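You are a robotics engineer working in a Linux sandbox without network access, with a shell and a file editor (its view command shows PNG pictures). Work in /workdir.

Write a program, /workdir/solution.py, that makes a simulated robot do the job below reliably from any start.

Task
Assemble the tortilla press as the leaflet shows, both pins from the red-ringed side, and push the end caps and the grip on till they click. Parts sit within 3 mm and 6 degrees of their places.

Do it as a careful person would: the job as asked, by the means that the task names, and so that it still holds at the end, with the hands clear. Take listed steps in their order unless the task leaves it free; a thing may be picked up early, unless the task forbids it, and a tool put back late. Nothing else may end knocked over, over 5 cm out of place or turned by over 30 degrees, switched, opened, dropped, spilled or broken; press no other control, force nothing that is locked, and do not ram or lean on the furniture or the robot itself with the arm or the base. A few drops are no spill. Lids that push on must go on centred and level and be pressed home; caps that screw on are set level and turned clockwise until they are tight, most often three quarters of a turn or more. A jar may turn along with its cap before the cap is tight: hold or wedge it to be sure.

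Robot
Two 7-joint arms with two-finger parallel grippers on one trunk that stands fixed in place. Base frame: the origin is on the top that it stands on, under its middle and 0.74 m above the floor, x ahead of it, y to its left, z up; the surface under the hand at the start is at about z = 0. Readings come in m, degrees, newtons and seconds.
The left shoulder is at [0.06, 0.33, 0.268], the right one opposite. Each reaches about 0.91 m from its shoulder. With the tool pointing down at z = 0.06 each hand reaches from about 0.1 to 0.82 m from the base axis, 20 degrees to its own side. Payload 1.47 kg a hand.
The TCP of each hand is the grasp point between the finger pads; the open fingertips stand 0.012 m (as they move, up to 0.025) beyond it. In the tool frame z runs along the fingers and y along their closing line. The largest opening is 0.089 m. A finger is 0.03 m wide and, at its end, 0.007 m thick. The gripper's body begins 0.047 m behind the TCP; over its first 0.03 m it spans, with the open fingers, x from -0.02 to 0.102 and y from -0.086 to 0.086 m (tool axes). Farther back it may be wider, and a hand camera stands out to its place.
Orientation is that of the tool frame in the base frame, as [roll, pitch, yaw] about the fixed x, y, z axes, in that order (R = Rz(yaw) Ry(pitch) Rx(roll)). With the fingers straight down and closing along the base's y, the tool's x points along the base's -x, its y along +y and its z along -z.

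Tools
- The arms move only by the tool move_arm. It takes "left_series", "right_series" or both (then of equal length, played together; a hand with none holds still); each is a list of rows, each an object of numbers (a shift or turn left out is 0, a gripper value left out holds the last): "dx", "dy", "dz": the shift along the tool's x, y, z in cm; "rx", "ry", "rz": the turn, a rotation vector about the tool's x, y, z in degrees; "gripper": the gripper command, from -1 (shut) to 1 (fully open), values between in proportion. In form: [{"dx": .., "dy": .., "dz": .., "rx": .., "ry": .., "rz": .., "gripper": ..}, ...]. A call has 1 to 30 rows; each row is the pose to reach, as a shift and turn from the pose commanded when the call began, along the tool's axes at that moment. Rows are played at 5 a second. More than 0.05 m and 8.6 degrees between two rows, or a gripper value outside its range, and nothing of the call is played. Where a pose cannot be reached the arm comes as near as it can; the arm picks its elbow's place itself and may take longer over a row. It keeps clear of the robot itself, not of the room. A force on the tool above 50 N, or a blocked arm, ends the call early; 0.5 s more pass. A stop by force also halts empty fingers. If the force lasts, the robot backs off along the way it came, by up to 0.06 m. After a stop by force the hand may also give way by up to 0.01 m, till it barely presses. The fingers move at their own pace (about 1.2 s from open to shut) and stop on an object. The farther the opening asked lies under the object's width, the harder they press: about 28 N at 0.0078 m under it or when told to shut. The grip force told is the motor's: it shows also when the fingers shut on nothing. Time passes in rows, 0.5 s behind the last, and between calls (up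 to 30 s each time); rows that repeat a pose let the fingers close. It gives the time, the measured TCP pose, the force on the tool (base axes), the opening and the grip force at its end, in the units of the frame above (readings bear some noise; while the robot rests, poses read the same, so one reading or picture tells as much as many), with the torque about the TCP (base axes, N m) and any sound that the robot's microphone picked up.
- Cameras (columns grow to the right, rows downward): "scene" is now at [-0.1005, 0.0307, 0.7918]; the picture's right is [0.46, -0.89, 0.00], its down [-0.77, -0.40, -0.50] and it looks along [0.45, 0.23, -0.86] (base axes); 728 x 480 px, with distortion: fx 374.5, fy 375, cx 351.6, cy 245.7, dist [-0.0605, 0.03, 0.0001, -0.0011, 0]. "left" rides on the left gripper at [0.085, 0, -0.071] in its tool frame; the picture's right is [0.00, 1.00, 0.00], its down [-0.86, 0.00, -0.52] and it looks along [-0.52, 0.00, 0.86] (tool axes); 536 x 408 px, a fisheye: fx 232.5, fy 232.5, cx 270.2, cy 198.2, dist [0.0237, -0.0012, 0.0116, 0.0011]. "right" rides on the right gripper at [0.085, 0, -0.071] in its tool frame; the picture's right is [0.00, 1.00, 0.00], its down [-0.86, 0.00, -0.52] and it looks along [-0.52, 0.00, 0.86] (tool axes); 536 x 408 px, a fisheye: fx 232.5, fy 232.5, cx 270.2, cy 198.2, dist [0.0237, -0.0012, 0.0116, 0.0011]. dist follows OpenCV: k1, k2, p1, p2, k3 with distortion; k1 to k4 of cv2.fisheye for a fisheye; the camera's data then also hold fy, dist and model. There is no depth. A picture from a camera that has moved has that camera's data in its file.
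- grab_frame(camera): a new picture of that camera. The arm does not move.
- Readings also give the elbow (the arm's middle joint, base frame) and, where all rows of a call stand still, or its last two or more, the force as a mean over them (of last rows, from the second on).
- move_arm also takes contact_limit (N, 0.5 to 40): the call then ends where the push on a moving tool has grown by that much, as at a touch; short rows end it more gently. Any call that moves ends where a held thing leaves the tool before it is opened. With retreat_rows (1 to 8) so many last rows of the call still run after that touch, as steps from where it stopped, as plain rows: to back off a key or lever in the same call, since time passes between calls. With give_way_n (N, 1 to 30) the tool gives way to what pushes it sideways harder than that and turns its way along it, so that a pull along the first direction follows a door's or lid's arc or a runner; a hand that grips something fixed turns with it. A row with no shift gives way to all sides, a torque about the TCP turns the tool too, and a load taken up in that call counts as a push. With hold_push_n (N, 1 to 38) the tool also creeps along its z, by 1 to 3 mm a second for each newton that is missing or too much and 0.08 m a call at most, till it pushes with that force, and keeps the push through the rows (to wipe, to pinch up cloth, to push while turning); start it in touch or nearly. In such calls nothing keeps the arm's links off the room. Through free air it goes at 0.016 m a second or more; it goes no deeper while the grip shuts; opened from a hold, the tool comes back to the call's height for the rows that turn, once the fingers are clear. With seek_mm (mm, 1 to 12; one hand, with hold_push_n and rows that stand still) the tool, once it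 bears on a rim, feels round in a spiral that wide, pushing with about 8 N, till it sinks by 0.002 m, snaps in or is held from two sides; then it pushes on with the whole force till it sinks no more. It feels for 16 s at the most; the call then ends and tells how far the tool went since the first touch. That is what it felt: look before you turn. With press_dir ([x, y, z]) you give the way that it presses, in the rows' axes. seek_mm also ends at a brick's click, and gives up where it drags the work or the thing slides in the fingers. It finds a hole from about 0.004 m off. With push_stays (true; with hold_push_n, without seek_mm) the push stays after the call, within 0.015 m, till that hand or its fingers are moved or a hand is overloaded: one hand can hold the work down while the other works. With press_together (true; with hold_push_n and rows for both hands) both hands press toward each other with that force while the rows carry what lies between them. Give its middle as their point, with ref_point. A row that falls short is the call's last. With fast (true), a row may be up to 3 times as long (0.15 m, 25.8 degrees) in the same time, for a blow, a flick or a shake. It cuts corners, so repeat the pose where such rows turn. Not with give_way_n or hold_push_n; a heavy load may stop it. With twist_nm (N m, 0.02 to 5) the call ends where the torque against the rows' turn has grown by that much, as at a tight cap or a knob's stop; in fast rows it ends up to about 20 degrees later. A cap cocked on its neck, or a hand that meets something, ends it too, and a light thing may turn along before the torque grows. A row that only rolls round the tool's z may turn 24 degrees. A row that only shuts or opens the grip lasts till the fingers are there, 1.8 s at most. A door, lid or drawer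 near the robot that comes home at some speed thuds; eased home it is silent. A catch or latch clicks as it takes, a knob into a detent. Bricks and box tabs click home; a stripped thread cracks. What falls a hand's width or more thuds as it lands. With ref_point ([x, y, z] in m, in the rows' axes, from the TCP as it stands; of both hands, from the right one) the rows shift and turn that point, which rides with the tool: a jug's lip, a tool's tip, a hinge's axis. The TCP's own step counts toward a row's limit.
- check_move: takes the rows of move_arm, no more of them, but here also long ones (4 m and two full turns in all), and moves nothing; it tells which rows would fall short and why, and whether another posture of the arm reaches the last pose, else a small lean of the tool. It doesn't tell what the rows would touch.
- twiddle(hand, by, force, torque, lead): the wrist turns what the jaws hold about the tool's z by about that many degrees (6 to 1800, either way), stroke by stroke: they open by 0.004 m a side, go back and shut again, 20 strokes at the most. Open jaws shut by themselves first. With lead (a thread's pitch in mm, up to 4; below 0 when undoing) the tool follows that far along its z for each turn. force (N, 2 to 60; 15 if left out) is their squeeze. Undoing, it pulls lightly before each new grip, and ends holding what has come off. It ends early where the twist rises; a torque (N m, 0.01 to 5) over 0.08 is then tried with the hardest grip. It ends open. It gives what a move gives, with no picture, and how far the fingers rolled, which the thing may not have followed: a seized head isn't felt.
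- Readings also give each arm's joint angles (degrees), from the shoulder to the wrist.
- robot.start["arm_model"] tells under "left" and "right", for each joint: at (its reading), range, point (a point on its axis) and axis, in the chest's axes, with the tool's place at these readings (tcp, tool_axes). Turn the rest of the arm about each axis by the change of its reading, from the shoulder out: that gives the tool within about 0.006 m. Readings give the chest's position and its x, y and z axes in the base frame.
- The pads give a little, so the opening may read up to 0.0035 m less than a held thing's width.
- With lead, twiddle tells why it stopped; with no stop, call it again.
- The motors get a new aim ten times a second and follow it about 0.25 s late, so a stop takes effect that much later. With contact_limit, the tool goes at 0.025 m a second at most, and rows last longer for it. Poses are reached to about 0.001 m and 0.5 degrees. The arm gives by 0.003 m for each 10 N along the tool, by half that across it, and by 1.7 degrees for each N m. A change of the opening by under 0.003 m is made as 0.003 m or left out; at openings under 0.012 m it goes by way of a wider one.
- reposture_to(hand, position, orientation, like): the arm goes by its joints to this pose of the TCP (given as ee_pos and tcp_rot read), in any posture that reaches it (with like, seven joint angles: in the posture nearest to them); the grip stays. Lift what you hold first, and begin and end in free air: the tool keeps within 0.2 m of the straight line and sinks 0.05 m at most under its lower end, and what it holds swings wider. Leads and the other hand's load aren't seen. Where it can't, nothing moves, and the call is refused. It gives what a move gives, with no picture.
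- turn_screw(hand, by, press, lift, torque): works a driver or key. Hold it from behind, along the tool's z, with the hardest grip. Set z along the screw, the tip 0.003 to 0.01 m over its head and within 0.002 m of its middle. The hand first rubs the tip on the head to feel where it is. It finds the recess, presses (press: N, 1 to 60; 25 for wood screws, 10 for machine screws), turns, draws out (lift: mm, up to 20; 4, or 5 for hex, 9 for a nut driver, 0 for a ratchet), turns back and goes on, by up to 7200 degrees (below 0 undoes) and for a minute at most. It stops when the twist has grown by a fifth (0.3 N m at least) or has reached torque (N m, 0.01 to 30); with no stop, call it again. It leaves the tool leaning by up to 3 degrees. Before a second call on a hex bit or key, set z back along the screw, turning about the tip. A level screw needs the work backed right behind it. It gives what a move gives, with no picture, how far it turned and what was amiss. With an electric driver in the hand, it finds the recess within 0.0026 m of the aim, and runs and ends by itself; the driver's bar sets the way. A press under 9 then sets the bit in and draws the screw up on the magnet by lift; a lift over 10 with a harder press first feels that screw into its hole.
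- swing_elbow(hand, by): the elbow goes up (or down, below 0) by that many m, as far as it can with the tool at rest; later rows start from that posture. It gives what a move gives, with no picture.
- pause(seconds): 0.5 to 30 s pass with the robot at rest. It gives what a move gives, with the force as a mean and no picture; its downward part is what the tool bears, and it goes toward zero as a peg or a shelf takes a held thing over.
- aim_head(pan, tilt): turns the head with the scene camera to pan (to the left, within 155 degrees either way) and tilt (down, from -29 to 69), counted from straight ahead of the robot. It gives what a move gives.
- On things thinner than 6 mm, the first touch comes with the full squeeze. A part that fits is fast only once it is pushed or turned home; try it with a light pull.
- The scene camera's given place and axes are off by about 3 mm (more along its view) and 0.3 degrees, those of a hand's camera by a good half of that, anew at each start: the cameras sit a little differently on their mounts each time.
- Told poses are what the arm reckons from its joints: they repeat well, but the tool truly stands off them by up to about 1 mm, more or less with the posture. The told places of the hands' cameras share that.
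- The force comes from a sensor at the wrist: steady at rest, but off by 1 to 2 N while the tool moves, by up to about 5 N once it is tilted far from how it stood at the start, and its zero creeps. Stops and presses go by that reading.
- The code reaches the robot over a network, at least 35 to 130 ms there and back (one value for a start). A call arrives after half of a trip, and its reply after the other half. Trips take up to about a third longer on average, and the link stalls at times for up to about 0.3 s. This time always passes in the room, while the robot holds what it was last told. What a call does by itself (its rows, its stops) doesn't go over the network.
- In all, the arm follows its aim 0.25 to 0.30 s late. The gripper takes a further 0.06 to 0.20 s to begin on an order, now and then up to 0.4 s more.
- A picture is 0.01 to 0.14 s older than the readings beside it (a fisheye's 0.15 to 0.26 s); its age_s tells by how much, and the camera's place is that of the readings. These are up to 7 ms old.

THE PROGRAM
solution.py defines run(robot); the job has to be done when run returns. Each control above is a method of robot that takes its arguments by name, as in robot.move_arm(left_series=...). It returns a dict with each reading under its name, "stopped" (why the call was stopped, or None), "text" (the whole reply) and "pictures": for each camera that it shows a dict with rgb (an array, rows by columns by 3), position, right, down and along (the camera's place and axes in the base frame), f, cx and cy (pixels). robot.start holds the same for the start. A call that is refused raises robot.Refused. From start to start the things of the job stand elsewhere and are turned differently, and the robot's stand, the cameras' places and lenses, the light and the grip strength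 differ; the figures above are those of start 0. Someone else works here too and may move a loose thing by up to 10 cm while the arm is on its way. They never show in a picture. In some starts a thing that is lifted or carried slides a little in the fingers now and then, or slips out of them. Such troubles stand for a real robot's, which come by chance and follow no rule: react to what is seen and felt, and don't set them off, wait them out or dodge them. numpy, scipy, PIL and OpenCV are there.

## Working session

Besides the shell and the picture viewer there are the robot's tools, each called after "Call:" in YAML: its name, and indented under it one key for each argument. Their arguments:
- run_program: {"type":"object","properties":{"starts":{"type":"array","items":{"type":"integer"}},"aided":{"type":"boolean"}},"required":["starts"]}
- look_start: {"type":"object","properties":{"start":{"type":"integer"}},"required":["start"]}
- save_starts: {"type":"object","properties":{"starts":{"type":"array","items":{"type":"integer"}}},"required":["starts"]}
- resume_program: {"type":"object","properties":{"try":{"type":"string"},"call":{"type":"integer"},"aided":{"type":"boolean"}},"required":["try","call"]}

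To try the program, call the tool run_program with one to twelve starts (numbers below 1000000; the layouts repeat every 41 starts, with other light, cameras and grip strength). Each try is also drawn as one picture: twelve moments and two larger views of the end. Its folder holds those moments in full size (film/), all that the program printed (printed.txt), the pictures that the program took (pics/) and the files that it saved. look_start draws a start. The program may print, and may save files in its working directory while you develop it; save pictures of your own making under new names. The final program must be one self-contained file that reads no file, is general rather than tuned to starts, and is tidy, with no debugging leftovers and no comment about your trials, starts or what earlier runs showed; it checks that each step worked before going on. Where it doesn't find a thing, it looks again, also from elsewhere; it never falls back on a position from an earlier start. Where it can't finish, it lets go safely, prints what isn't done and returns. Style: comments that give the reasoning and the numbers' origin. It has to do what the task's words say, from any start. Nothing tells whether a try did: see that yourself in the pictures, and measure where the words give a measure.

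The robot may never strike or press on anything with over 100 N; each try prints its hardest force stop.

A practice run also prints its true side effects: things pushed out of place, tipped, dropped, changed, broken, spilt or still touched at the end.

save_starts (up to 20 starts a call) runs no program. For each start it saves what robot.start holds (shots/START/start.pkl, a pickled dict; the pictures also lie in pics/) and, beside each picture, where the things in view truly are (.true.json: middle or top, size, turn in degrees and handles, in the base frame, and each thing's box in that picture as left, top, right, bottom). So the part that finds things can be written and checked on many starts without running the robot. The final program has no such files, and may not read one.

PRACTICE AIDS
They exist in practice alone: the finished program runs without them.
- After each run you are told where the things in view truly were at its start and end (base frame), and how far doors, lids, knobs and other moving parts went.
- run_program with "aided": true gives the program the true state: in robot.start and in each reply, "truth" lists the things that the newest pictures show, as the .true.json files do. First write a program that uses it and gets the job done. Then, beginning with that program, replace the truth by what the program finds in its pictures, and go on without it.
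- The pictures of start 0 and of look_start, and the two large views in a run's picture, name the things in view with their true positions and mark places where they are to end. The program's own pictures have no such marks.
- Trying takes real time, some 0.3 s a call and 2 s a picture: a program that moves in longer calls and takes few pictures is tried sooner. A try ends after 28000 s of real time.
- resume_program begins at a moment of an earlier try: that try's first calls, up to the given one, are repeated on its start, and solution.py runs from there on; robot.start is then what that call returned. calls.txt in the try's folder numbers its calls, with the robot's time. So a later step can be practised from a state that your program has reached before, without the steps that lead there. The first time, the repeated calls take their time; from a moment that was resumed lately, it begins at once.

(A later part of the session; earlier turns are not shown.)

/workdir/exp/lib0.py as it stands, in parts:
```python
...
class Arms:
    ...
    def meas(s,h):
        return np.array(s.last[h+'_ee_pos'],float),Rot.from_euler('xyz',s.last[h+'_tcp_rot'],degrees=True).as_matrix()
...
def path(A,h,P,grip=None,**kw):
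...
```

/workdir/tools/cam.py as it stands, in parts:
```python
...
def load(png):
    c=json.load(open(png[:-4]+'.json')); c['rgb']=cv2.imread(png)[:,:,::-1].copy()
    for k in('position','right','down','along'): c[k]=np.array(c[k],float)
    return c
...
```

```bash
cd /workdir; mkdir -p src; cat > src/a_geom.py <<'E'
import itertools

import cv2
import numpy as np
from scipy import ndimage
from scipy.spatial.transform import Rotation

MM = 0.001


# ----------------------------------------------------------------------------
# Poses (4 x 4 matrices; metres and degrees)
# ----------------------------------------------------------------------------

def pose(p=(0, 0, 0), rot=None):
    T = np.eye(4)
    T[:3, 3] = p
    if rot is not None:
        T[:3, :3] = rot
    return T


def shift(x=0.0, y=0.0, z=0.0):
    return pose((x, y, z))


def turn(axis, degrees):
    c, s = np.cos(np.radians(degrees)), np.sin(np.radians(degrees))
    i, j = {"x": (1, 2), "y": (2, 0), "z": (0, 1)}[axis]
    T = np.eye(4)
    T[i, i] = T[j, j] = c
    T[i, j], T[j, i] = -s, s
    return T


def flat(x, y, yaw, z=0.0):
    return shift(x, y, z) @ turn("z", yaw)


def inv(T):
    return pose(-T[:3, :3].T @ T[:3, 3], T[:3, :3].T)


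def apply(T, points):
    return np.asarray(points, float) @ T[:3, :3].T + T[:3, 3]


def rotvec(R):
    return Rotation.from_matrix(R[:3, :3]).as_rotvec()


def from_rotvec(v):
    return Rotation.from_rotvec(v).as_matrix()


def unit(v):
    v = np.asarray(v, float)
    return v / np.maximum(np.linalg.norm(v, axis=-1, keepdims=True), 1e-12)


def wrap(degrees):
    return (degrees + 180.0) % 360.0 - 180.0


def heading(v):
    return float(np.degrees(np.arctan2(v[1], v[0])))


def yaw_of(T):
    return heading(T[:3, 0])


def gap(A, B):
    """Distance (m) and angle (degrees) between two poses."""
    cos = (np.trace(A[:3, :3].T @ B[:3, :3]) - 1) / 2
    return float(np.linalg.norm(A[:3, 3] - B[:3, 3])), float(np.degrees(np.arccos(np.clip(cos, -1, 1))))


def blend(A, B, share):
    return pose(A[:3, 3] + share * (B[:3, 3] - A[:3, 3]),
                A[:3, :3] @ from_rotvec(share * rotvec(A[:3, :3].T @ B[:3, :3])))


def moved(T, by):
    """T shifted along the axes it is given in."""
    return pose(T[:3, 3] + np.asarray(by, float), T[:3, :3])
E
cat > src/b_solids.py <<'E'


# ----------------------------------------------------------------------------
# Shapes: each thing is a set of convex solids, with sample points on their edges
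# ----------------------------------------------------------------------------

class Solid:
    """A convex solid spanned by rings of corners (mm), all of equal count."""

    def __init__(self, rings, tone, creases=True):
        rings = np.asarray(rings, float) * MM
        count, sides = rings.shape[:2]
        self.tone, self.corners = tone, rings.reshape(-1, 3)
        self.middle = self.corners.mean(0)
        self.radius = np.linalg.norm(self.corners - self.middle, axis=1).max()
        ahead = np.roll(rings, -1, axis=1)

        def outward(normal, point):
            return unit(normal) * np.sign(np.sum(normal * (point - self.middle), -1, keepdims=True))

        wall = outward(np.cross(ahead[:-1] - rings[:-1], rings[1:] - rings[:-1]), rings[:-1])
        ends = [outward(np.cross(r[1] - r[0], r[2] - r[1]), r[0]) for r in (rings[0], rings[-1])]
        self.normals = np.vstack([wall.reshape(-1, 3), ends])
        self.offsets = np.sum(self.normals * np.vstack([rings[:-1].reshape(-1, 3), rings[0, 0], rings[-1, 0]]), 1)
        faces = np.concatenate([np.tile(ends[0], (1, sides, 1)), wall, np.tile(ends[1], (1, sides, 1))])
        edges = [(rings[k, i], ahead[k, i], faces[k, i], faces[k + 1, i]) for k in range(count) for i in range(sides)]
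        edges += [(rings[k, i], rings[k + 1, i], wall[k, i - 1], wall[k, i])
                  for k in range(count - 1) for i in range(sides)]
        # Faces that meet at under 60 degrees show no edge of their own, only an outline.
        self.edges = [(a, b, m, n, creases and m @ n < 0.5) for a, b, m, n in edges]


def box(xs, ys, zs, tone, creases=True):
    return Solid([[(xs[0], ys[0], z), (xs[1], ys[0], z), (xs[1], ys[1], z), (xs[0], ys[1], z)] for z in zs],
                 tone, creases)


def ring(axis, centre, place, radius, sides):
    angle = (np.arange(sides) + 0.5) * 2 * np.pi / sides
    k = "xyz".index(axis)
    points = np.tile(np.asarray(centre, float), (sides, 1))
    points[:, k] += place
    points[:, (k + 1) % 3] += radius * np.cos(angle)
    points[:, (k + 2) % 3] += radius * np.sin(angle)
    return points


def lathe(axis, centre, profile, tone, sides=24, creases=True):
    """A solid of revolution; profile lists (place along the axis, radius)."""
    return Solid([ring(axis, centre, s, r, sides) for s, r in profile], tone, creases)


class Shape:
    def __init__(self, solids, spacing=1.5):
        self.solids = solids
        rows = []
        for k, solid in enumerate(solids):
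            for a, b, m, n, crease in solid.edges:
                length = np.linalg.norm(b - a)
                count = max(1, int(round(length / (spacing * MM))))
                rows += [(*(a + (b - a) * (i + 0.5) / count), *((b - a) / length), *m, *n, crease, k, length / count)
                         for i in range(count)]
        rows = np.array(rows)
        # Edges that lie on or inside another solid of the same thing can't be seen.
        seen = np.ones(len(rows), bool)
        for k, solid in enumerate(solids):
            seen &= (rows[:, 13] == k) | ((rows[:, :3] @ solid.normals.T - solid.offsets).max(1) > 0.1 * MM)
        rows = rows[seen]
        self.points, self.tangents, self.left, self.right = (rows[:, i:i + 3] for i in (0, 3, 6, 9))
        self.crease, self.owner, self.length = rows[:, 12] > 0, rows[:, 13].astype(int), rows[:, 14]
        self.corners = np.vstack([s.corners for s in solids])

    def hides(self, eye, points, skin=0.2 * MM):
        """Which points the shape hides from the eye (all in the shape's frame)."""
        hidden = np.zeros(len(points), bool)
        rays = points - eye
        for solid in self.solids:
            share = np.clip(rays @ (solid.middle - eye) / np.sum(rays * rays, 1), 0, 1)
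            near = np.flatnonzero(np.linalg.norm(eye + share[:, None] * rays - solid.middle, axis=1) < solid.radius)
            if len(near):
                slope = rays[near] @ solid.normals.T
                room = solid.offsets - skin - solid.normals @ eye
                cross = room / np.where(np.abs(slope) < 1e-12, 1e-12, slope)
                enter = np.where(slope < 0, cross, 0).max(1)
                leave = np.where(slope >= 0, cross, 1).min(1)
                hidden[near[enter < np.minimum(leave, 1)]] = True
        return hidden

    def edges_from(self, eye):
        """The edge samples that show from the eye, and which of them are outline."""
        to_eye = eye - self.points
        left, right = np.sum(self.left * to_eye, 1) > 0, np.sum(self.right * to_eye, 1) > 0
        index = np.flatnonzero((left != right) | (self.crease & left))
        index = index[~self.hides(eye, self.points[index])]
        return index, (left != right)[index]
E
cat > src/d_camera.py <<'E'


# ----------------------------------------------------------------------------
# Pictures, and fitting a shape's edges to them
# ----------------------------------------------------------------------------

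class Picture:
    def __init__(self, data, frame=None):
        self.rgb = np.ascontiguousarray(data["rgb"])
        self.height, self.width = self.rgb.shape[:2]
        self.fisheye = data["model"] == "fisheye"
        self.focal = np.array([data["f"], data["fy"]], float)
        self.centre = np.array([data["cx"], data["cy"]], float)
        self.dist = np.array(data["dist"], float)
        axes = Rotation.from_matrix(np.array([data[k] for k in ("right", "down", "along")], float).T).as_matrix()
        self.frame = pose(data["position"], axes) if frame is None else frame
        self.blind = np.zeros((self.height, self.width), bool)
        self.screens = []       # (shape, pose) of things that may stand in front of others
        # Brightness and two colour differences. The latter count double: grey metal and
        # wood are often equally bright, and shadows have no colour edge.
        mix = np.array([[0.33, 0.34, 0.33], [1.0, 0.0, -1.0], [0.6, -1.2, 0.6]], np.float32)
        self.tones = cv2.GaussianBlur(self.rgb.astype(np.float32) @ mix.T, (0, 0), 0.6)

    def project(self, points):
        x, y, z = np.moveaxis((points - self.frame[:3, 3]) @ self.frame[:3, :3], -1, 0)
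        k = self.dist
        if self.fisheye:
            r = np.maximum(np.hypot(x, y), 1e-12)
            t = np.minimum(np.arctan2(r, z), 1.6)
            t2 = t * t
            s = t * (1 + t2 * (k[0] + t2 * (k[1] + t2 * (k[2] + t2 * k[3])))) / r
            return np.stack([x * s, y * s], -1) * self.focal + self.centre
        z = np.maximum(z, 0.3 * np.hypot(x, y) + 1e-9)
        x, y = x / z, y / z
        r2 = x * x + y * y
        s = 1 + r2 * (k[0] + r2 * (k[1] + r2 * k[4]))
        return np.stack([x * s + 2 * k[2] * x * y + k[3] * (r2 + 2 * x * x),
                         y * s + k[2] * (r2 + 2 * y * y) + 2 * k[3] * x * y], -1) * self.focal + self.centre

    def shows(self, pixels, border=3):
        u, v = np.round(np.moveaxis(pixels, -1, 0)).astype(int)
        inside = (u >= border) & (v >= border) & (u < self.width - border) & (v < self.height - border)
        return inside & ~self.blind[np.clip(v, 0, self.height - 1), np.clip(u, 0, self.width - 1)]

    @staticmethod
    def sample(image, pixels):
        grid = pixels.reshape(len(pixels), -1, 2).astype(np.float32)
        values = cv2.remap(image, grid, None, cv2.INTER_LINEAR, borderMode=cv2.BORDER_REPLICATE)
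        return values.reshape(pixels.shape[:-1] + image.shape[2:])


class Edges:
    """The edges of a shape at pose T that show in a picture, with the picture's edges near each."""

    def __init__(self, picture, shape, T, reach):
        self.picture = picture
        eye = picture.frame[:3, 3]
        index, outline = shape.edges_from(apply(inv(T), eye))
        points = apply(T, shape.points[index])
        pixels = picture.project(points)
        along = picture.project(points + 1e-4 * shape.tangents[index] @ T[:3, :3].T) - pixels
        keep = picture.shows(pixels)
        for other, place in picture.screens:
            if other is not shape or gap(place, T)[0] > 0.015:
                keep &= ~other.hides(apply(inv(place), eye), apply(inv(place), points), skin=-0.6 * MM)
        self.index, self.pixels, along = index[keep], pixels[keep], along[keep]
        self.points = shape.points[self.index]
        # A sample counts by the picture length it stands for, up to 3 pixels.
        span = np.linalg.norm(along, axis=1) / 1e-4 * shape.length[self.index]
        self.weight = np.minimum(span / 3, 1) * np.where(outline[keep], 1.0, 0.6)
        along = unit(along)
        self.normals = np.stack([-along[:, 1], along[:, 0]], 1)
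        self.offsets = self.strength = np.zeros((len(self.index), 1))
        if len(self.index):
            self.search(along, reach)

    def search(self, along, reach):
        steps = np.arange(-2 * reach - 2, 2 * reach + 3) * 0.5
        grid = (self.pixels[:, None, None] + steps[None, :, None, None] * self.normals[:, None, None]
                + np.array([-1.0, 0.0, 1.0])[None, None, :, None] * along[:, None, None])
        profile = self.picture.sample(self.picture.tones, grid).mean(2)
        slope = np.linalg.norm(profile[:, 2:] - profile[:, :-2], axis=2)
        slope /= 20 + 0.8 * profile[:, 1:-1, 0].mean(1, keepdims=True)
        a, b, c = slope[:, :-2], slope[:, 1:-1], slope[:, 2:]
        peaks = np.where((b > a) & (b >= c), b, 0)
        places = steps[2:-2] + 0.25 * (c - a) / np.maximum(2 * b - a - c, 1e-9) * (peaks > 0)
        best = np.argsort(-peaks, axis=1)[:, :4]
        self.offsets = np.take_along_axis(places, best, 1)
        # Grain and the seams of the wood stay under 2 % a pixel; 12 % is a clear edge.
        self.strength = np.clip((np.take_along_axis(peaks, best, 1) - 0.02) / 0.10, 0, 1.5)

    def miss(self, T):
        return np.sum((self.picture.project(apply(T, self.points)) - self.pixels) * self.normals, 1)

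    def pull(self, T, blur):
        """Per sample: how far (pixels) the nearby edges pull, how surely, and how well one matches."""
        away = self.offsets - self.miss(T)[:, None]
        match = self.strength * np.exp(-0.5 * (away / blur) ** 2)
        total = match.sum(1)
        return np.sum(match * away, 1) / np.maximum(total, 1e-9), self.weight * total / (total + 0.15), total


def nudge(T, step):
    """T shifted by step[:3] and turned about its own origin by step[3:] (radians, outer axes)."""
    return pose(T[:3, 3] + step[:3], from_rotvec(step[3:]) @ T[:3, :3])


class Fit:
    """The pose near T at which a shape's edges match the pictures best.

    spread tells how far the pose may be off along and about each axis of `axes` (mm, degrees;
    0 holds it). score is the share of the expected edges that were found, count their amount."""

    def __init__(self, shape, T, pictures, spread, reach=8, axes=None):
        axes = np.eye(3) if axes is None else axes[:3, :3]
        spread = np.array(spread, float) * ([MM] * 3 + [np.pi / 180] * 3)
        basis = (np.kron(np.eye(2), axes) * spread)[:, spread > 0]
        start, x = T, np.zeros(basis.shape[1])
        blurs = [b for b in (8, 5, 3, 2) if b <= reach / 2] + [1.2, 0.7]
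        for blur in blurs:
            seen = [Edges(p, shape, T, int(max(3, 2.2 * blur))) for p in pictures]
            for _ in range(4):
                normal, push = np.eye(len(x)), -x
                for edges in seen:
                    away, weight, _ = edges.pull(T, blur)
                    here = edges.miss(T)
                    slope = np.stack([edges.miss(nudge(start, basis @ (x + d))) - here
                                      for d in 1e-3 * np.eye(len(x))], 1) / 1e-3
                    # Neighbouring samples err alike, so each counts as if it were 2 pixels off.
                    weighted = slope.T * weight / max(blur, 2.0) ** 2
                    normal, push = normal + weighted @ slope, push + weighted @ away
                x = x + np.linalg.solve(normal, push)
                T = nudge(start, basis @ x)
        self.pose = T
        seen = [Edges(p, shape, T, 3) for p in pictures]
        self.count = sum(e.weight.sum() for e in seen)
        self.score = sum(e.weight @ np.minimum(e.pull(T, 0.9)[2], 1) for e in seen) / max(self.count, 1e-9)
E
cat > tools/dev.py <<'E'
import sys,glob,pickle,json
import os
def loadsrc(names=None):
    ns={'__name__':'sol'}
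    for f in sorted(glob.glob('/workdir/src/*.py')):
        if names is None or os.path.basename(f)[0] in names:
            exec(compile(open(f).read(),f,'exec'),ns)
    return ns
def loadpic(png):
    import cv2
    c=json.load(open(png[:-4]+'.json')); c['rgb']=cv2.imread(png)[:,:,::-1].copy(); return c
def overlay(ns,pic,items,size=480,pad=12,gamma=0.8,box=None):
    import numpy as np,cv2
    E=[ns['Edges'](pic,s,T,3) for s,T in items]
    allp=np.vstack([e.pixels for e in E])
    if box is None:
        if len(allp)==0: return cv2.resize(pic.rgb,(size,size))
        lo,hi=allp.min(0)-pad,allp.max(0)+pad
    else: lo,hi=np.array(box[:2],float),np.array(box[2:],float)
    c=(lo+hi)/2; h=(hi-lo).max()/2; s=size/(2*h)
    M=np.array([[s,0,size/2-s*c[0]],[0,s,size/2-s*c[1]]])
    im=cv2.warpAffine(pic.rgb,M,(size,size),flags=cv2.INTER_CUBIC)
    im=(255*(im/255.)**gamma).astype(np.uint8)
    for e,(sh,T) in zip(E,items):
        if not len(e.pixels): continue
        m=e.pull(T,0.9)[2]
        for p,k in zip(e.pixels,m):
            q=(p*s+M[:,2])
            cv2.circle(im,(int(q[0]*16),int(q[1]*16)),14,(0,255,0) if k>0.4 else (255,0,255),-1,cv2.LINE_AA,4)
    return im
def grid(ims,out,cols=4):
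    import numpy as np,cv2
    ims=list(ims)
    while len(ims)%cols: ims.append(np.zeros_like(ims[0]))
    cv2.imwrite(out,np.vstack([np.hstack(ims[i:i+cols]) for i in range(0,len(ims),cols)])[:,:,::-1])
E
cat > /tmp/f.py <<'E'
import sys; sys.path.insert(0,'/workdir/tools')
from dev import *
ns=loadsrc(); globals().update({k:v for k,v in ns.items() if k!='__name__'})
np.set_printoptions(precision=2,suppress=True,linewidth=200)
# average the start pictures after aligning them on the fingers, to see the fingers' true outline
CAM=pose((0.085,0,-0.0703),Rotation.from_matrix(np.array([[0,1,0],[-0.8557,0,-0.5175],[-0.5175,0,0.8557]]).T).as_matrix())
def fingers(d):
    return Shape([box((-d[0],d[0]),(s*d[1],s*d[2]),(d[3],d[4]),'black',False) for s in(1,-1)])
st=pickle.load(open('/workdir/shots/1/start.pkl','rb'))
im=st['pictures']['left']['rgb']
pic=Picture(st['pictures']['left'],CAM)
f=Fit(fingers([15,44.4,51,-25,12]),np.eye(4),[pic],[2,2,2,0,0,0],12)
print(f.pose[:3,3]*1000,f.score)
grid([overlay(ns,pic,[(fingers([15,44.4,51,-25,12]),f.pose)],size=800,box=b,gamma=0.5) for b in((90,220,210,350),(330,220,450,350))],'/tmp/a.png',2)
E
python3 /tmp/f.py
```

```text
[ 2.67 -0.39 -1.46] 0.6386186797471884
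```

View /tmp/a.png

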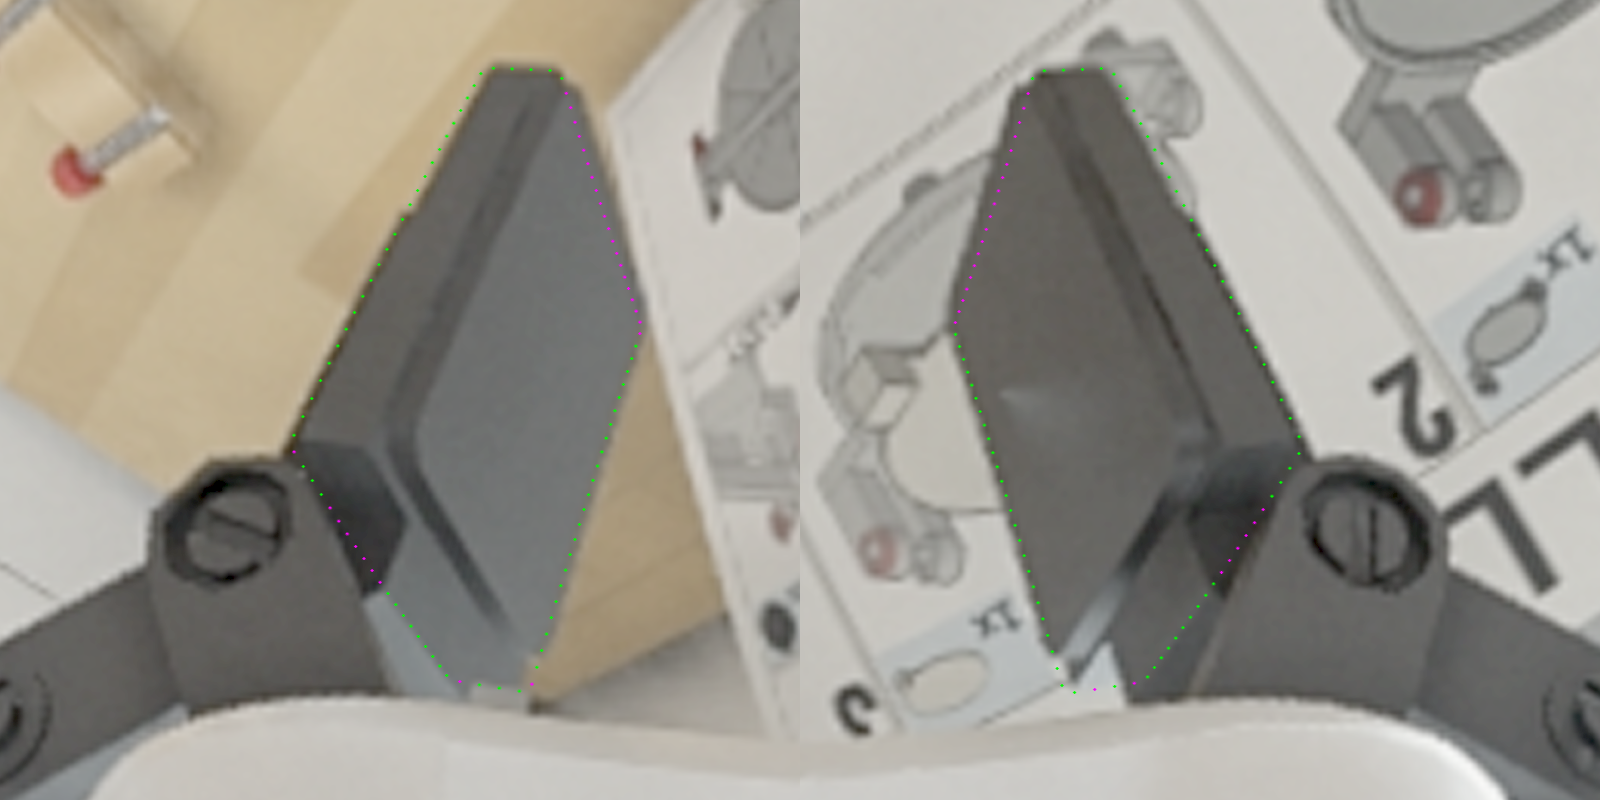

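```bash
cd /workdir; python3 - <<'E'
s=open('src/b_solids.py').read()
s=s.replace('''class Shape:
    def __init__(self, solids, spacing=1.5):
        self.solids = solids
        rows = []
        for k, solid in enumerate(solids):
            for a, b, m, n, crease in solid.edges:
''','''def mark(points, normal, closed=False):
    """Edges along points (mm) on a face with that normal: a recess, a hole's mouth."""
    points, normal = np.asarray(points, float) * MM, unit(normal)
    return [(a, b, normal, normal, True) for a, b in zip(points if closed else points[:-1], np.roll(points, -1, 0))]


class Shape:
    def __init__(self, solids, marks=(), spacing=1.5):
        self.solids = solids
        rows = []
        for k, edges in enumerate([solid.edges for solid in solids] + [marks]):
            for a, b, m, n, crease in edges:
''')
s=s.replace('''            seen &= (rows[:, 13] == k) | ((rows[:, :3] @ solid.normals.T - solid.offsets).max(1) > 0.1 * MM)''','''            outside = (rows[:, :3] @ solid.normals.T - solid.offsets).max(1) > 0.1 * MM
            seen &= outside | (rows[:, 13] == k) | (rows[:, 13] == len(solids))''')
s=s.replace("self.corners = np.vstack([s.corners for s in solids])","self.corners = np.vstack([s.corners for s in solids] or [self.points])")
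open('src/b_solids.py','w').write(s)
E
cat >> tools/dev.py <<'E'
def fitdims(ns,build,d,obs,sig=1.0,iters=3,blur=0.8,verbose=True):
    """obs: list of (picture, pose). Optimise dims d (mm) with poses fixed."""
    import numpy as np
    d=np.array(d,float); d0=d.copy(); sig=np.ones(len(d))*sig
    for it in range(iters):
        S=build(d); SS=[]
        for i in range(len(d)):
            for e in (1e-3,-1e-3):
                dd=d.copy(); dd[i]+=e; s=build(dd)
                if len(s.points)==len(S.points): break
            SS.append((s,e))
        H=np.diag(1/sig**2); g=-(d-d0)/sig**2
        for pic,T in obs:
            E=ns['Edges'](pic,S,T,3)
            if not len(E.index): continue
            away,w,_=E.pull(T,blur); m0=E.miss(T); J=[]
            for s,e in SS:
                if len(s.points)!=len(S.points): J.append(m0*0); continue
                E.points=s.points[E.index]; J.append((E.miss(T)-m0)/e)
            J=np.array(J).T; H+=(J.T*w)@J; g+=(J.T*w)@away
        d=d+np.linalg.solve(H,g)
    return d,np.sqrt(np.diag(np.linalg.inv(H)))
E
cat > /tmp/f.py <<'E'
import sys; sys.path.insert(0,'/workdir/tools')
from dev import *
ns=loadsrc(); globals().update({k:v for k,v in ns.items() if k!='__name__'})
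np.set_printoptions(precision=2,suppress=True,linewidth=200)
CAM=pose((0.085,0,-0.0703),Rotation.from_matrix(np.array([[0,1,0],[-0.5175*0-0.8557,0,-0.5175],[-0.5175,0,0.8557]]).T).as_matrix())
C=np.array([85,0,-70.3])
def target(d):
    m=[];N=(1,0,-1)
    for s in(1,-1):
        for seg in ([(-15,s*d[0],-20),(-15,s*d[1],9)],[(-12,s*d[2],11.5),(12,s*d[3],11.5)],[(16,s*47,d[4]),(16,s*50.5,d[4])],
                    [(16,s*d[5],2),(16,s*d[6],11)],[(16,s*d[7],-20),(16,s*d[8],-2)]):
            m+=mark(np.array(seg)-C,N)
    m+=mark(np.array([(d[9],-30,-53),(d[10],0,-53),(d[9],30,-53)])-C,N)
    return Shape([],m,spacing=1.0)
pics=[]
for s in list(range(43))+[82]:
    st=pickle.load(open(f'/workdir/shots/{s}/start.pkl','rb'))
    for h in('left','right'): pics.append(Picture(st['pictures'][h],CAM))
T0=shift(*C*MM)
d=np.array([44.4,44.4,44,44,12,51,51,52,52,37,37])
im=np.mean([p.rgb for p in pics],0).astype(np.uint8); pm=Picture(dict(st['pictures']['left'],rgb=im),CAM)
grid([overlay(ns,p,[(target(d),T0)],size=800,box=(90,160,450,408),gamma=0.7) for p in (pm,pics[2])],'/tmp/a.png',2)
E
python3 /tmp/f.py
```

```text
(no output)
```

View /tmp/a.png

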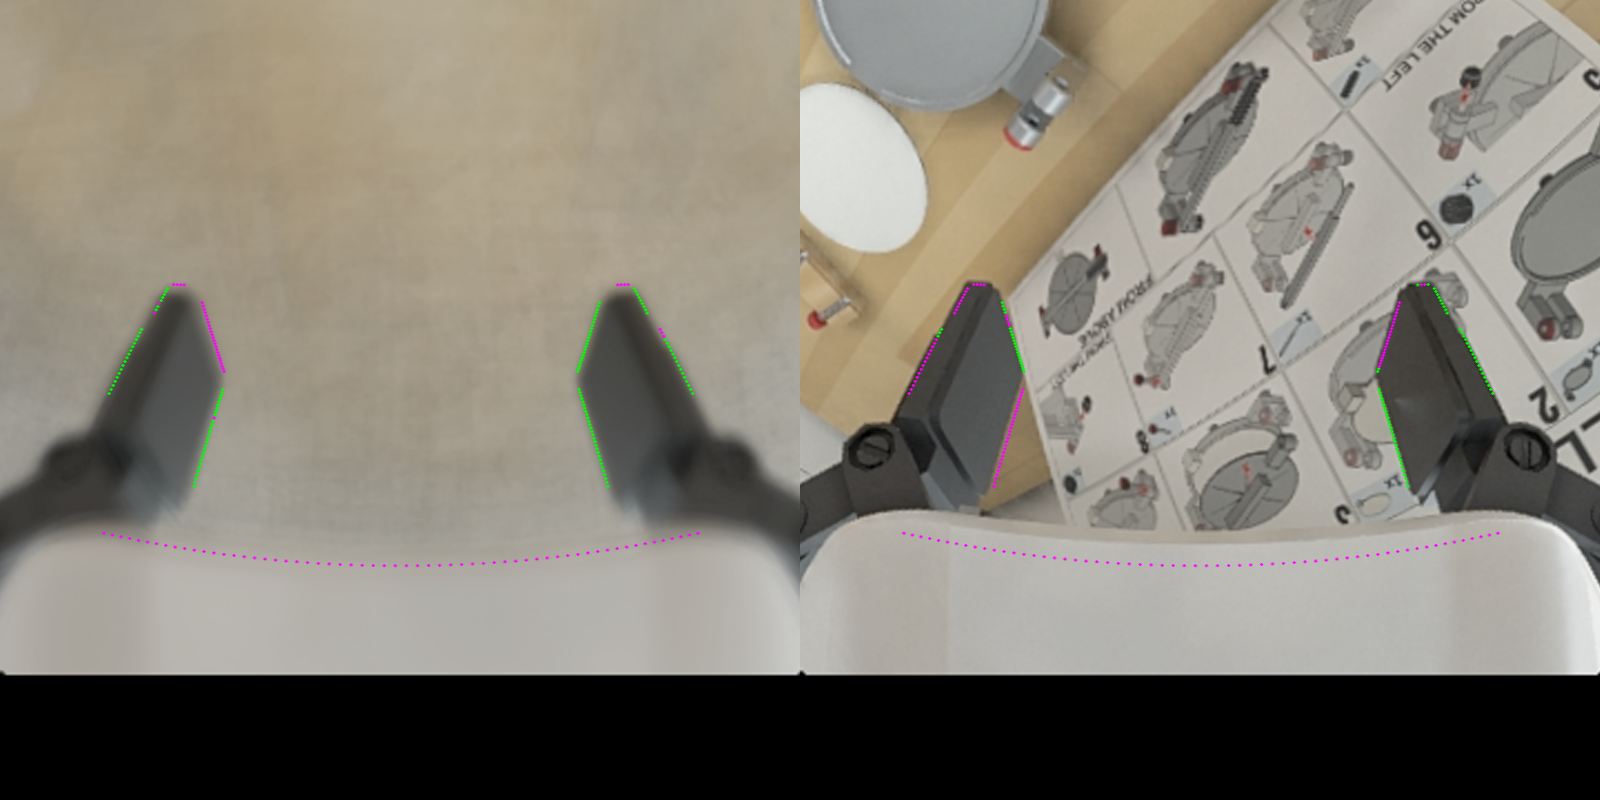

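```bash
cd /workdir; cat > /tmp/f.py <<'E'
import sys,time; sys.path.insert(0,'/workdir/tools')
from dev import *
ns=loadsrc(); globals().update({k:v for k,v in ns.items() if k!='__name__'})
np.set_printoptions(precision=2,suppress=True,linewidth=200)
CAM=pose((0.085,0,-0.0703),Rotation.from_matrix(np.array([[0,1,0],[-0.8557,0,-0.5175],[-0.5175,0,0.8557]]).T).as_matrix())
C=np.array([85,0,-70.3])
def target(d):
    m=[];N=(1,0,-1)
    for s in(1,-1):
        for seg in ([(-15,s*d[0],-20),(-15,s*d[1],9)],[(-12,s*d[2],11.5),(11,s*d[3],11.5)],[(15,s*47,d[4]),(15,s*50.5,d[4])],
                    [(15,s*d[5],3),(15,s*d[6],10.5)],[(15,s*d[7],-19),(15,s*d[8],-3)]):
            m+=mark(np.array(seg)-C,N)
    return Shape([],m,spacing=1.0)
pics=[]
for s in list(range(43))+[82]:
    st=pickle.load(open(f'/workdir/shots/{s}/start.pkl','rb'))
    for h in('left','right'): pics.append(Picture(st['pictures'][h],CAM))
T0=shift(*C*MM)
d=np.array([44.4,44.4,44,44,11.5,51,51,52,52])
for it in range(6):
    S=target(d); t=time.time()
    F=[Fit(S,T0,[p],[2,2,2,.17,.17,.17],16) for p in pics]
    X=np.array([np.r_[f.pose[:3,3]*1000-C,np.degrees(rotvec(f.pose))] for f in F]); sc=np.array([f.score for f in F])
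    ok=sc>0.7
    print(time.time()-t,'mean',X[ok].mean(0),'L',X[::2].mean(0),'R',X[1::2].mean(0),'std',X[ok].std(0),'score',np.sort(sc)[[0,1,2,3,5,10,44]])
    m=X[ok].mean(0)*np.r_[[MM]*3,[np.pi/180]*3]
    d,e=fitdims(ns,target,d,[(p,nudge(f.pose,-m*0.7)) for p,f,o in zip(pics,F,ok) if o],blur=1.5)
    print(d)
print(np.corrcoef(X[:,:3].T))
i=np.argsort(sc)
grid([overlay(ns,pics[k],[(S,F[k].pose)],size=600,box=(130,150,410,408),gamma=0.7) for k in i[:6]],'/tmp/a.png',3)
E
python3 /tmp/f.py
```

```text
3.067613363265991 mean [ 1.17 -0.33 -1.32  0.01 -0.01  0.  ] L [ 1.   -0.25 -1.15  0.01 -0.01 -0.  ] R [ 1.34 -0.41 -1.48  0.   -0.01  0.01] std [1.21 0.98 1.67 0.02 0.02 0.02] score [0.89 0.91 0.91 0.92 0.93 0.94 0.98]
[44.59 44.65 44.5  44.47 11.22 51.   51.   53.01 52.34]
4.007765531539917 mean [ 0.47 -0.33 -0.46  0.01  0.01  0.  ] L [ 0.29 -0.25 -0.3   0.01  0.01 -0.  ] R [ 0.64 -0.42 -0.63  0.    0.01  0.01] std [1.19 0.99 1.68 0.02 0.02 0.02] score [0.84 0.87 0.88 0.88 0.9  0.92 0.94]
[44.68 44.74 44.64 44.61 11.2  51.   51.   53.18 52.49]
3.2551803588867188 mean [ 0.24 -0.33 -0.21  0.01  0.01  0.  ] L [ 0.07 -0.25 -0.05  0.01  0.01 -0.  ] R [ 0.42 -0.41 -0.38  0.    0.01  0.01] std [1.18 0.99 1.68 0.02 0.02 0.02] score [0.83 0.86 0.86 0.86 0.88 0.9  0.93]
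[44.71 44.77 44.68 44.65 11.21 51.   51.   53.23 52.54]
3.3057093620300293 mean [ 0.17 -0.33 -0.14  0.01  0.01  0.  ] L [-0.01 -0.25  0.02  0.01  0.01 -0.  ] R [ 0.35 -0.41 -0.31  0.    0.01  0.01] std [1.18 0.99 1.68 0.02 0.02 0.02] score [0.83 0.86 0.86 0.86 0.88 0.9  0.92]
[44.72 44.78 44.69 44.66 11.21 51.   51.   53.24 52.56]
3.006042242050171 mean [ 0.14 -0.33 -0.12  0.01  0.01  0.  ] L [-0.03 -0.25  0.04  0.01  0.01 -0.  ] R [ 0.32 -0.41 -0.28  0.    0.01  0.01] std [1.18 0.99 1.68 0.02 0.02 0.02] score [0.83 0.86 0.86 0.86 0.88 0.9  0.92]
[44.73 44.78 44.7  44.67 11.21 51.   51.   53.25 52.56]
3.3395776748657227 mean [ 0.14 -0.33 -0.11  0.01  0.01  0.  ] L [-0.04 -0.25  0.05  0.01  0.01 -0.  ] R [ 0.31 -0.41 -0.28  0.    0.01  0.01] std [1.18 0.99 1.68 0.02 0.02 0.02] score [0.83 0.86 0.86 0.86 0.88 0.9  0.92]
[44.73 44.78 44.7  44.67 11.22 51.   51.   53.25 52.56]
[[ 1.   -0.   -0.44]
 [-0.    1.    0.16]
 [-0.44  0.16  1.  ]]
```

```bash
cd /workdir; sed -i 's/E=ns\[.Edges.\](pic,S,T,3)/E=ns["Edges"](pic,S,T,int(max(3,2.2*blur)))/' tools/dev.py; cat > tools/meas.py <<'E'
import sys,time; sys.path.insert(0,'/workdir/tools')
from dev import *
ns=loadsrc('abd'); globals().update({k:v for k,v in ns.items() if k!='__name__'})
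np.set_printoptions(precision=2,suppress=True,linewidth=200)
CAM=pose((0.085,0,-0.0703),Rotation.from_matrix(np.array([[0,1,0],[-0.8557,0,-0.5175],[-0.5175,0,0.8557]]).T).as_matrix())
C=np.array([85,0,-70.3])
def target(d):
    m=[];N=(1,0,-1)
    for s in(1,-1):
        for seg in ([(-15,s*d[0],-20),(-15,s*d[1],9)],[(-12,s*d[2],11.5),(11,s*d[3],11.5)],[(15,s*47,d[4]),(15,s*50.2,d[4])],
                    [(15,s*d[5],3),(15,s*d[6],10)],[(15,s*d[7],-19),(15,s*d[8],-3)]):
            m+=mark(np.array(seg)-C,N)
    return Shape([],m,spacing=1.0)
T0=shift(*C*MM)
FD=[44.73,44.78,44.7,44.67,11.22,51.5,51.5,53.25,52.56]
def runpics(run):
    f=[x for x in sorted(glob.glob(f'/workdir/runs/{run}/pics/*.png')) if '/000_' not in x]
    D={x.split('/')[-1][:3]:(x[-9:-4].strip('_'),loadpic(x)) for x in f}
    out={}
    for h in('left','right'):
        P=[Picture(d,CAM) for hh,d in D.values() if hh==h][:8]
        if not P: continue
        F=Fit(target(FD),T0,P,[2,2,2,.05,.05,.05],16)
        corr=inv(CAM)@inv(F.pose@inv(T0))@CAM
        print(h,F.pose[:3,3]*1000-C,F.score)
        for k,(hh,d) in D.items():
            if hh==h:
                p=Picture(d); p.frame=p.frame@corr; p.hand=h
                p.blind[225:,90:200]=p.blind[225:,340:450]=p.blind[320:]=True
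                out[int(k)]=p
    return out
E
cat > /tmp/f.py <<'E'
exec(open('/workdir/tools/meas.py').read())
pics=[]
for s in list(range(43))+[82]:
    st=pickle.load(open(f'/workdir/shots/{s}/start.pkl','rb'))
    for h in('left','right'): pics.append(Picture(st['pictures'][h],CAM))
d=np.array(FD)
for it in range(3):
    S=target(d)
    F=[Fit(S,T0,[p],[2,2,2,.17,.17,.17],16) for p in pics]
    X=np.array([np.r_[f.pose[:3,3]*1000-C,np.degrees(rotvec(f.pose))] for f in F]); sc=np.array([f.score for f in F])
    m=X.mean(0)*np.r_[[MM]*3,[np.pi/180]*3]; m[1]=0
    d,e=fitdims(ns,target,d,[(p,nudge(f.pose,-m)) for p,f in zip(pics,F)],blur=1.5)
    print(X.mean(0),d,np.sort(sc)[[0,1,44]])
P=runpics('006_start22')
def base(d):
    R,zr0,zr1,w,zt0,zt1,yl,yh,zl,zh,re,xl,xh,xo,xr,rr,rh,ri,nw,pw=d
    S=[lathe('z',(0,0,0),[(zr0,R),(zr1,R)],'metal',72),box((-w,w),(-yl-pw,yh+pw),(zt0,zt1),'metal')];M=[]
    for y,z,xi in((-yl,zl,xl),(yh,zh,xh)):
        S+=[lathe('x',(0,y,z),[(-xo,re),(-xi,re)],'metal'),lathe('x',(0,y,z),[(xi,re),(xr,re)],'metal'),lathe('x',(0,y,z),[(xr,rr),(xo+1,rr)],'red')]
        S+=[box((s*xi,s*w),(y-pw,y+pw),(zt1,z-4),'metal') for s in(1,-1)]
        for x,n in((xo+1,1),(-xo,-1),(xi,-1),(-xi,1)): M+=mark(ring('x',(0,y,z),x,rh,16),(n,0,0),True)
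    a=np.radians(np.linspace(12,348,60)); M+=mark(np.c_[ri*np.cos(a),ri*np.sin(a),a*0+zr1],(0,0,1))
    return Shape(S,M,2.0)
d=[88,8,22,22,8,16,114,114,35,61,11,13,7,22,18,11.5,5,83,12,10]
T=flat(0.44,-0.161,-90)
K=[7,10,12,15,17,20,22,24,27,29,31,34]
grid([overlay(ns,P[k],[(base(d),T)],size=480) for k in K],'/tmp/a.png',4)
E
python3 /tmp/f.py
```

```text
[ 0.16 -0.33 -0.12  0.01  0.01  0.  ] [44.75 44.81 44.72 44.69 11.23 52.23 52.2  53.29 52.59] [0.88 0.91 0.97]
[ 0.01 -0.33 -0.04  0.01 -0.    0.  ] [44.75 44.81 44.72 44.69 11.23 52.23 52.2  53.29 52.59] [0.9  0.93 0.99]
[ 0.01 -0.33 -0.04  0.01 -0.    0.  ] [44.75 44.81 44.72 44.69 11.23 52.23 52.2  53.29 52.59] [0.9  0.93 0.99]
left [-0.14 -0.72 -1.41] 0.9815268366680886
right [ 1.13 -2.37 -3.38] 0.9598375728730474
```

View /tmp/a.png

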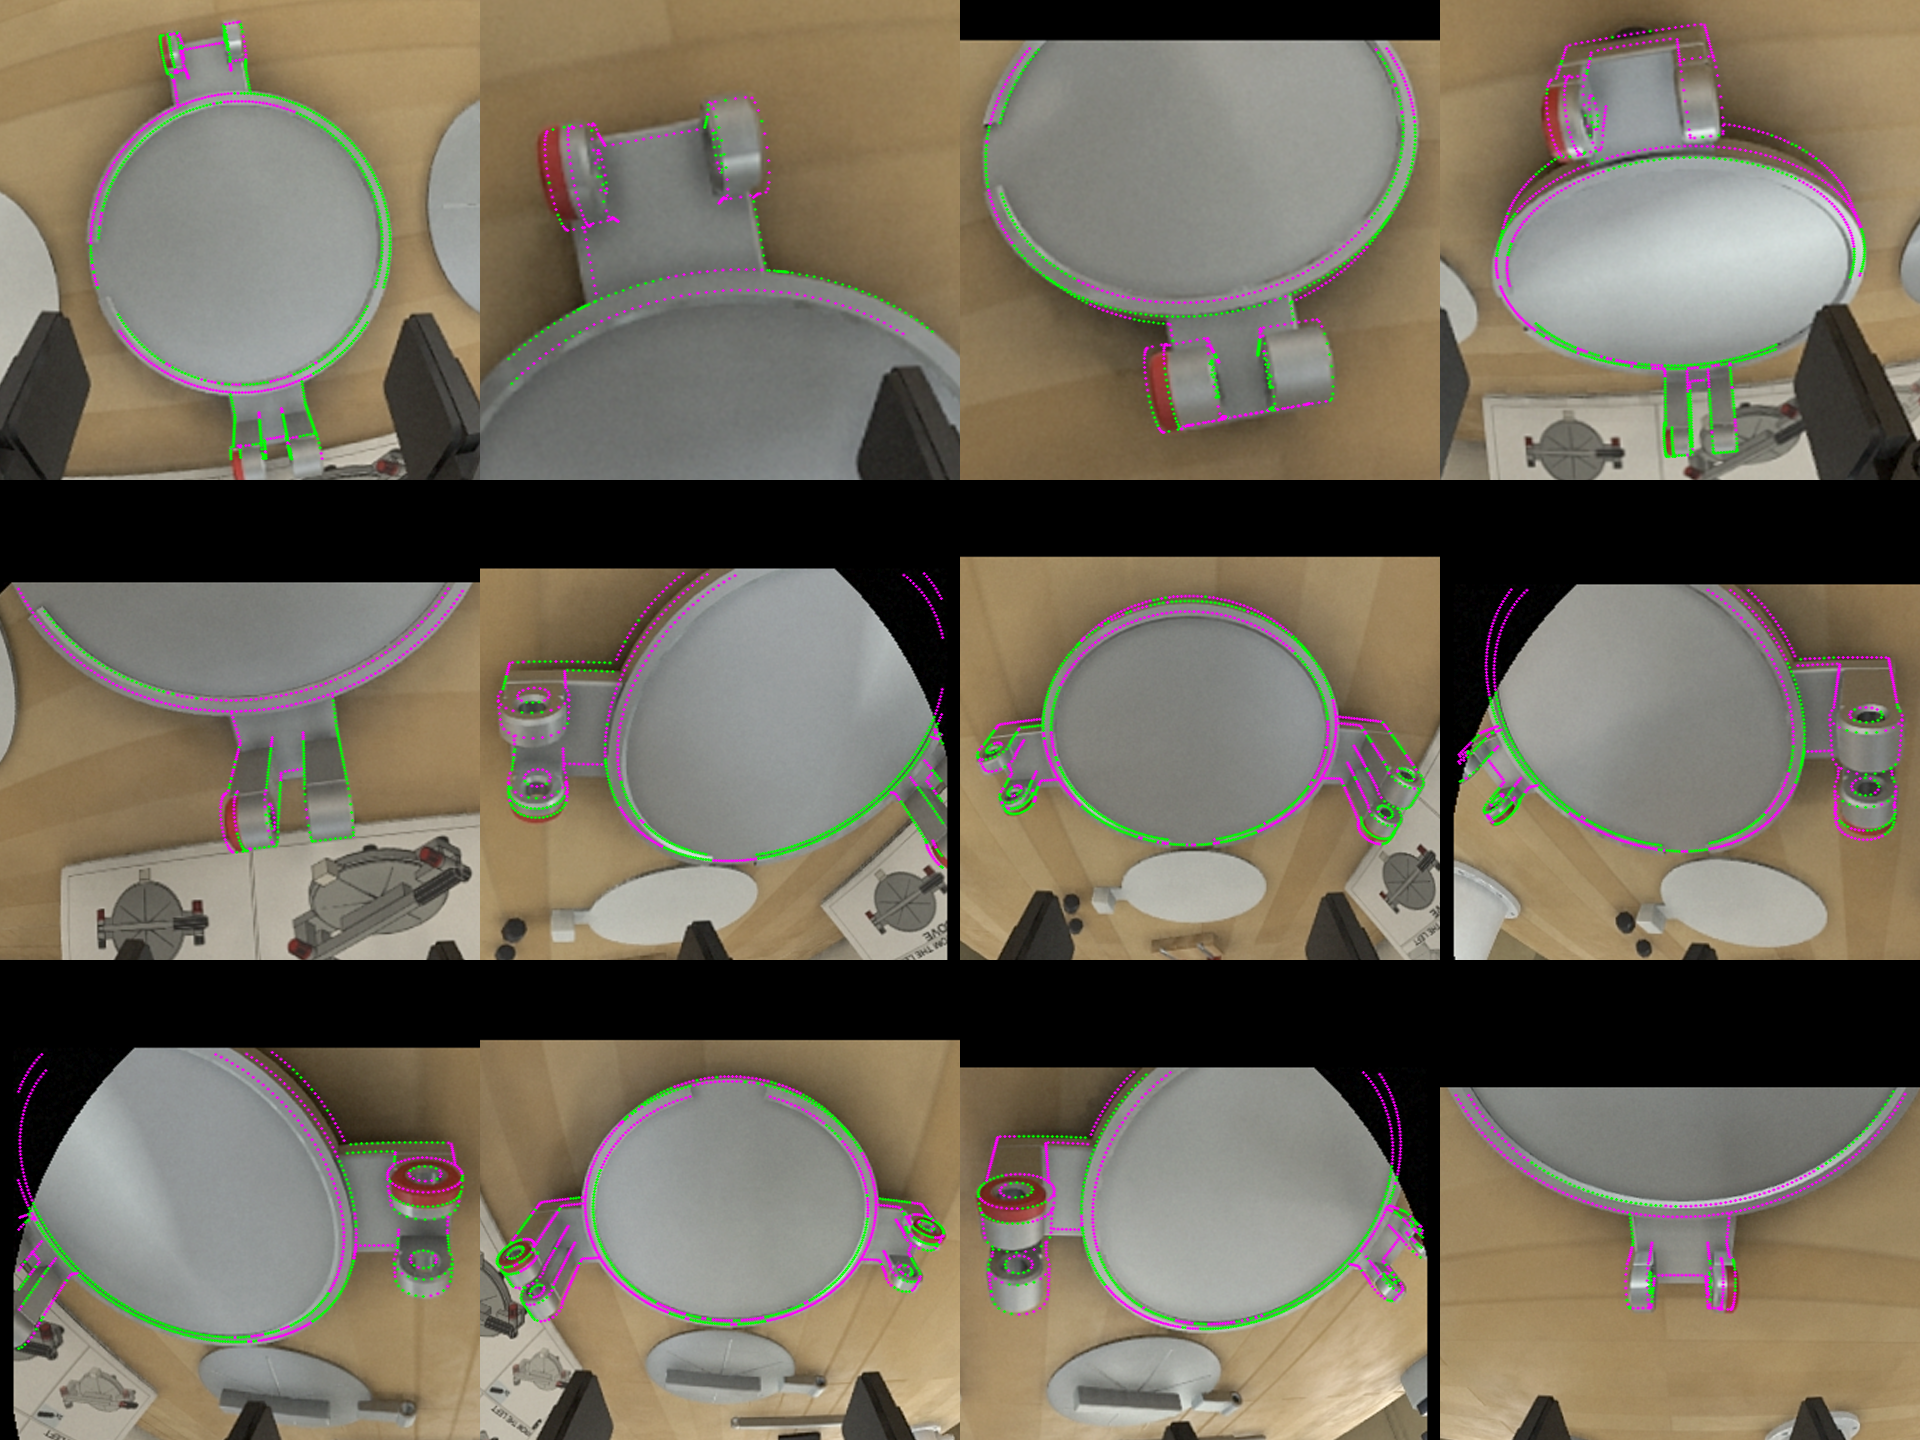

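```bash
cd /workdir; sed -i 's/^FD=.*/FD=[44.75,44.8,44.7,44.7,11.23,52.2,52.2,53.3,52.6]/' tools/meas.py; python3 - <<'E'
s=open('/workdir/tools/meas.py').read()
s=s.replace("out[int(k)]=p","yy,xx=np.mgrid[:408,:536]; p.blind|=np.hypot(xx-270,yy-198)>262; out[int(k)]=p")
s+='''
def solve(build,d,T,pics,spread,names,sig=2.0):
    d=np.array(d,float)
    T=Fit(build(d),T,pics,spread,10).pose; obs=[(p,T) for p in pics]
    for blur in (3,2,2,1.4,1.4,1,1,0.8,0.8):
        d,e=fitdims(ns,build,d,obs,sig=sig,iters=2,blur=blur)
        S=build(d); F=Fit(S,T,pics,spread,4); T=F.pose
        if blur<2: obs=[(p,Fit(S,T,[p],[.15,.15,.15,.03,.03,.03],4).pose) for p in pics]
        else: obs=[(p,T) for p in pics]
    print(T[:3,3]*1000,yaw_of(T),F.score); print(' '.join(f'{n}={v:.1f}' for n,v in zip(names.split(','),d)))
    print(np.array([(o[1][:3,3]-T[:3,3])*1000 for o in obs]).T)
    return S,obs
'''
open('/workdir/tools/meas.py','w').write(s)
E
cat > /tmp/f.py <<'E'
exec(open('/workdir/tools/meas.py').read())
P=runpics('006_start22')
names='R,zr0,zr1,w,zt0,zt1,yl,yh,zl,zh,re,xl,xh,xo,xr,xe,rr,rh,ri,pw,zp'
def base(d):
    R,zr0,zr1,w,zt0,zt1,yl,yh,zl,zh,re,xl,xh,xo,xr,xe,rr,rh,ri,pw,zp=d
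    S=[lathe('z',(0,0,0),[(zr0,R),(zr1,R)],'metal',72),box((-w,w),(-yl-pw,yh+pw),(zt0,zt1),'metal')];M=[]
    for y,z,xi in((-yl,zl,xl),(yh,zh,xh)):
        S+=[lathe('x',(0,y,z),[(-xo,re-1),(1-xo,re),(-xi-1,re),(-xi,re-1)],'metal'),lathe('x',(0,y,z),[(xi,re-1),(xi+1,re),(xr,re)],'metal'),lathe('x',(0,y,z),[(xr,rr),(xe-1,rr),(xe,rr-1)],'red')]
        S+=[box((s*xi,s*w),(y-pw,y+pw),(zt1,z-zp),'metal') for s in(1,-1)]
        for x,n in((xe,1),(-xo,-1),(xi,-1),(-xi,1)): M+=mark(ring('x',(0,y,z),x,rh,16),(n,0,0),True)
    a=np.radians(np.linspace(12,348,60)); M+=mark(np.c_[ri*np.cos(a),ri*np.sin(a),a*0+zr1],(0,0,1))
    return Shape(S,M,2.0)
d=[88,9,23,22,10,19,114,114,35,61,10.5,13,7,22,19,24,11.2,5.5,81.5,10,5]
T=flat(0.44,-0.161,-90)
K=[7,10,12,15,17,20,22,24,27,29,31,34]
S,obs=solve(base,d,T,[P[k] for k in K],[2,2,0,0,0,1],names)
def bx(p,T,y,z): 
    c=p.project(apply(T,np.array([0,y,z]))); return (c[0]-60,c[1]-60,c[0]+60,c[1]+60)
grid([overlay(ns,p,[(S,T)],size=480,box=bx(p,T,*((-.11,.03) if k in(10,15,20,27,34) else (.11,.05)))) for k,(p,T) in zip(K,obs) if k in(10,12,15,17,20,24,27,31)],'/tmp/a.png',4)
E
time python3 /tmp/f.py
```

```text
left [-0.31 -0.72 -1.33] 0.9964621151691947
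right [ 0.99 -2.37 -3.29] 0.9859181861987435
[ 440.42 -161.85    0.  ] -89.61462090704195 0.7858471581000804
R=88.1 zr0=15.6 zr1=25.6 w=22.0 zt0=11.4 zt1=22.0 yl=115.2 yh=115.1 zl=38.0 zh=61.0 re=10.7 xl=13.0 xh=7.0 xo=22.0 xr=19.0 xe=22.7 rr=10.6 rh=6.0 ri=80.2 pw=9.7 zp=4.6
[[-0.16 -0.18 -0.2   0.1  -0.16  0.26  0.08  0.    0.14 -0.02 -0.09  0.13]
 [-0.   -0.03  0.2  -0.03  0.19 -0.1   0.22  0.2  -0.12 -0.2  -0.1  -0.23]
 [ 0.04  0.03  0.04  0.07 -0.09  0.17 -0.01 -0.11 -0.05 -0.01  0.04 -0.  ]]
real	0m47.160s
user	1m20.563s
sys	0m0.195s
```

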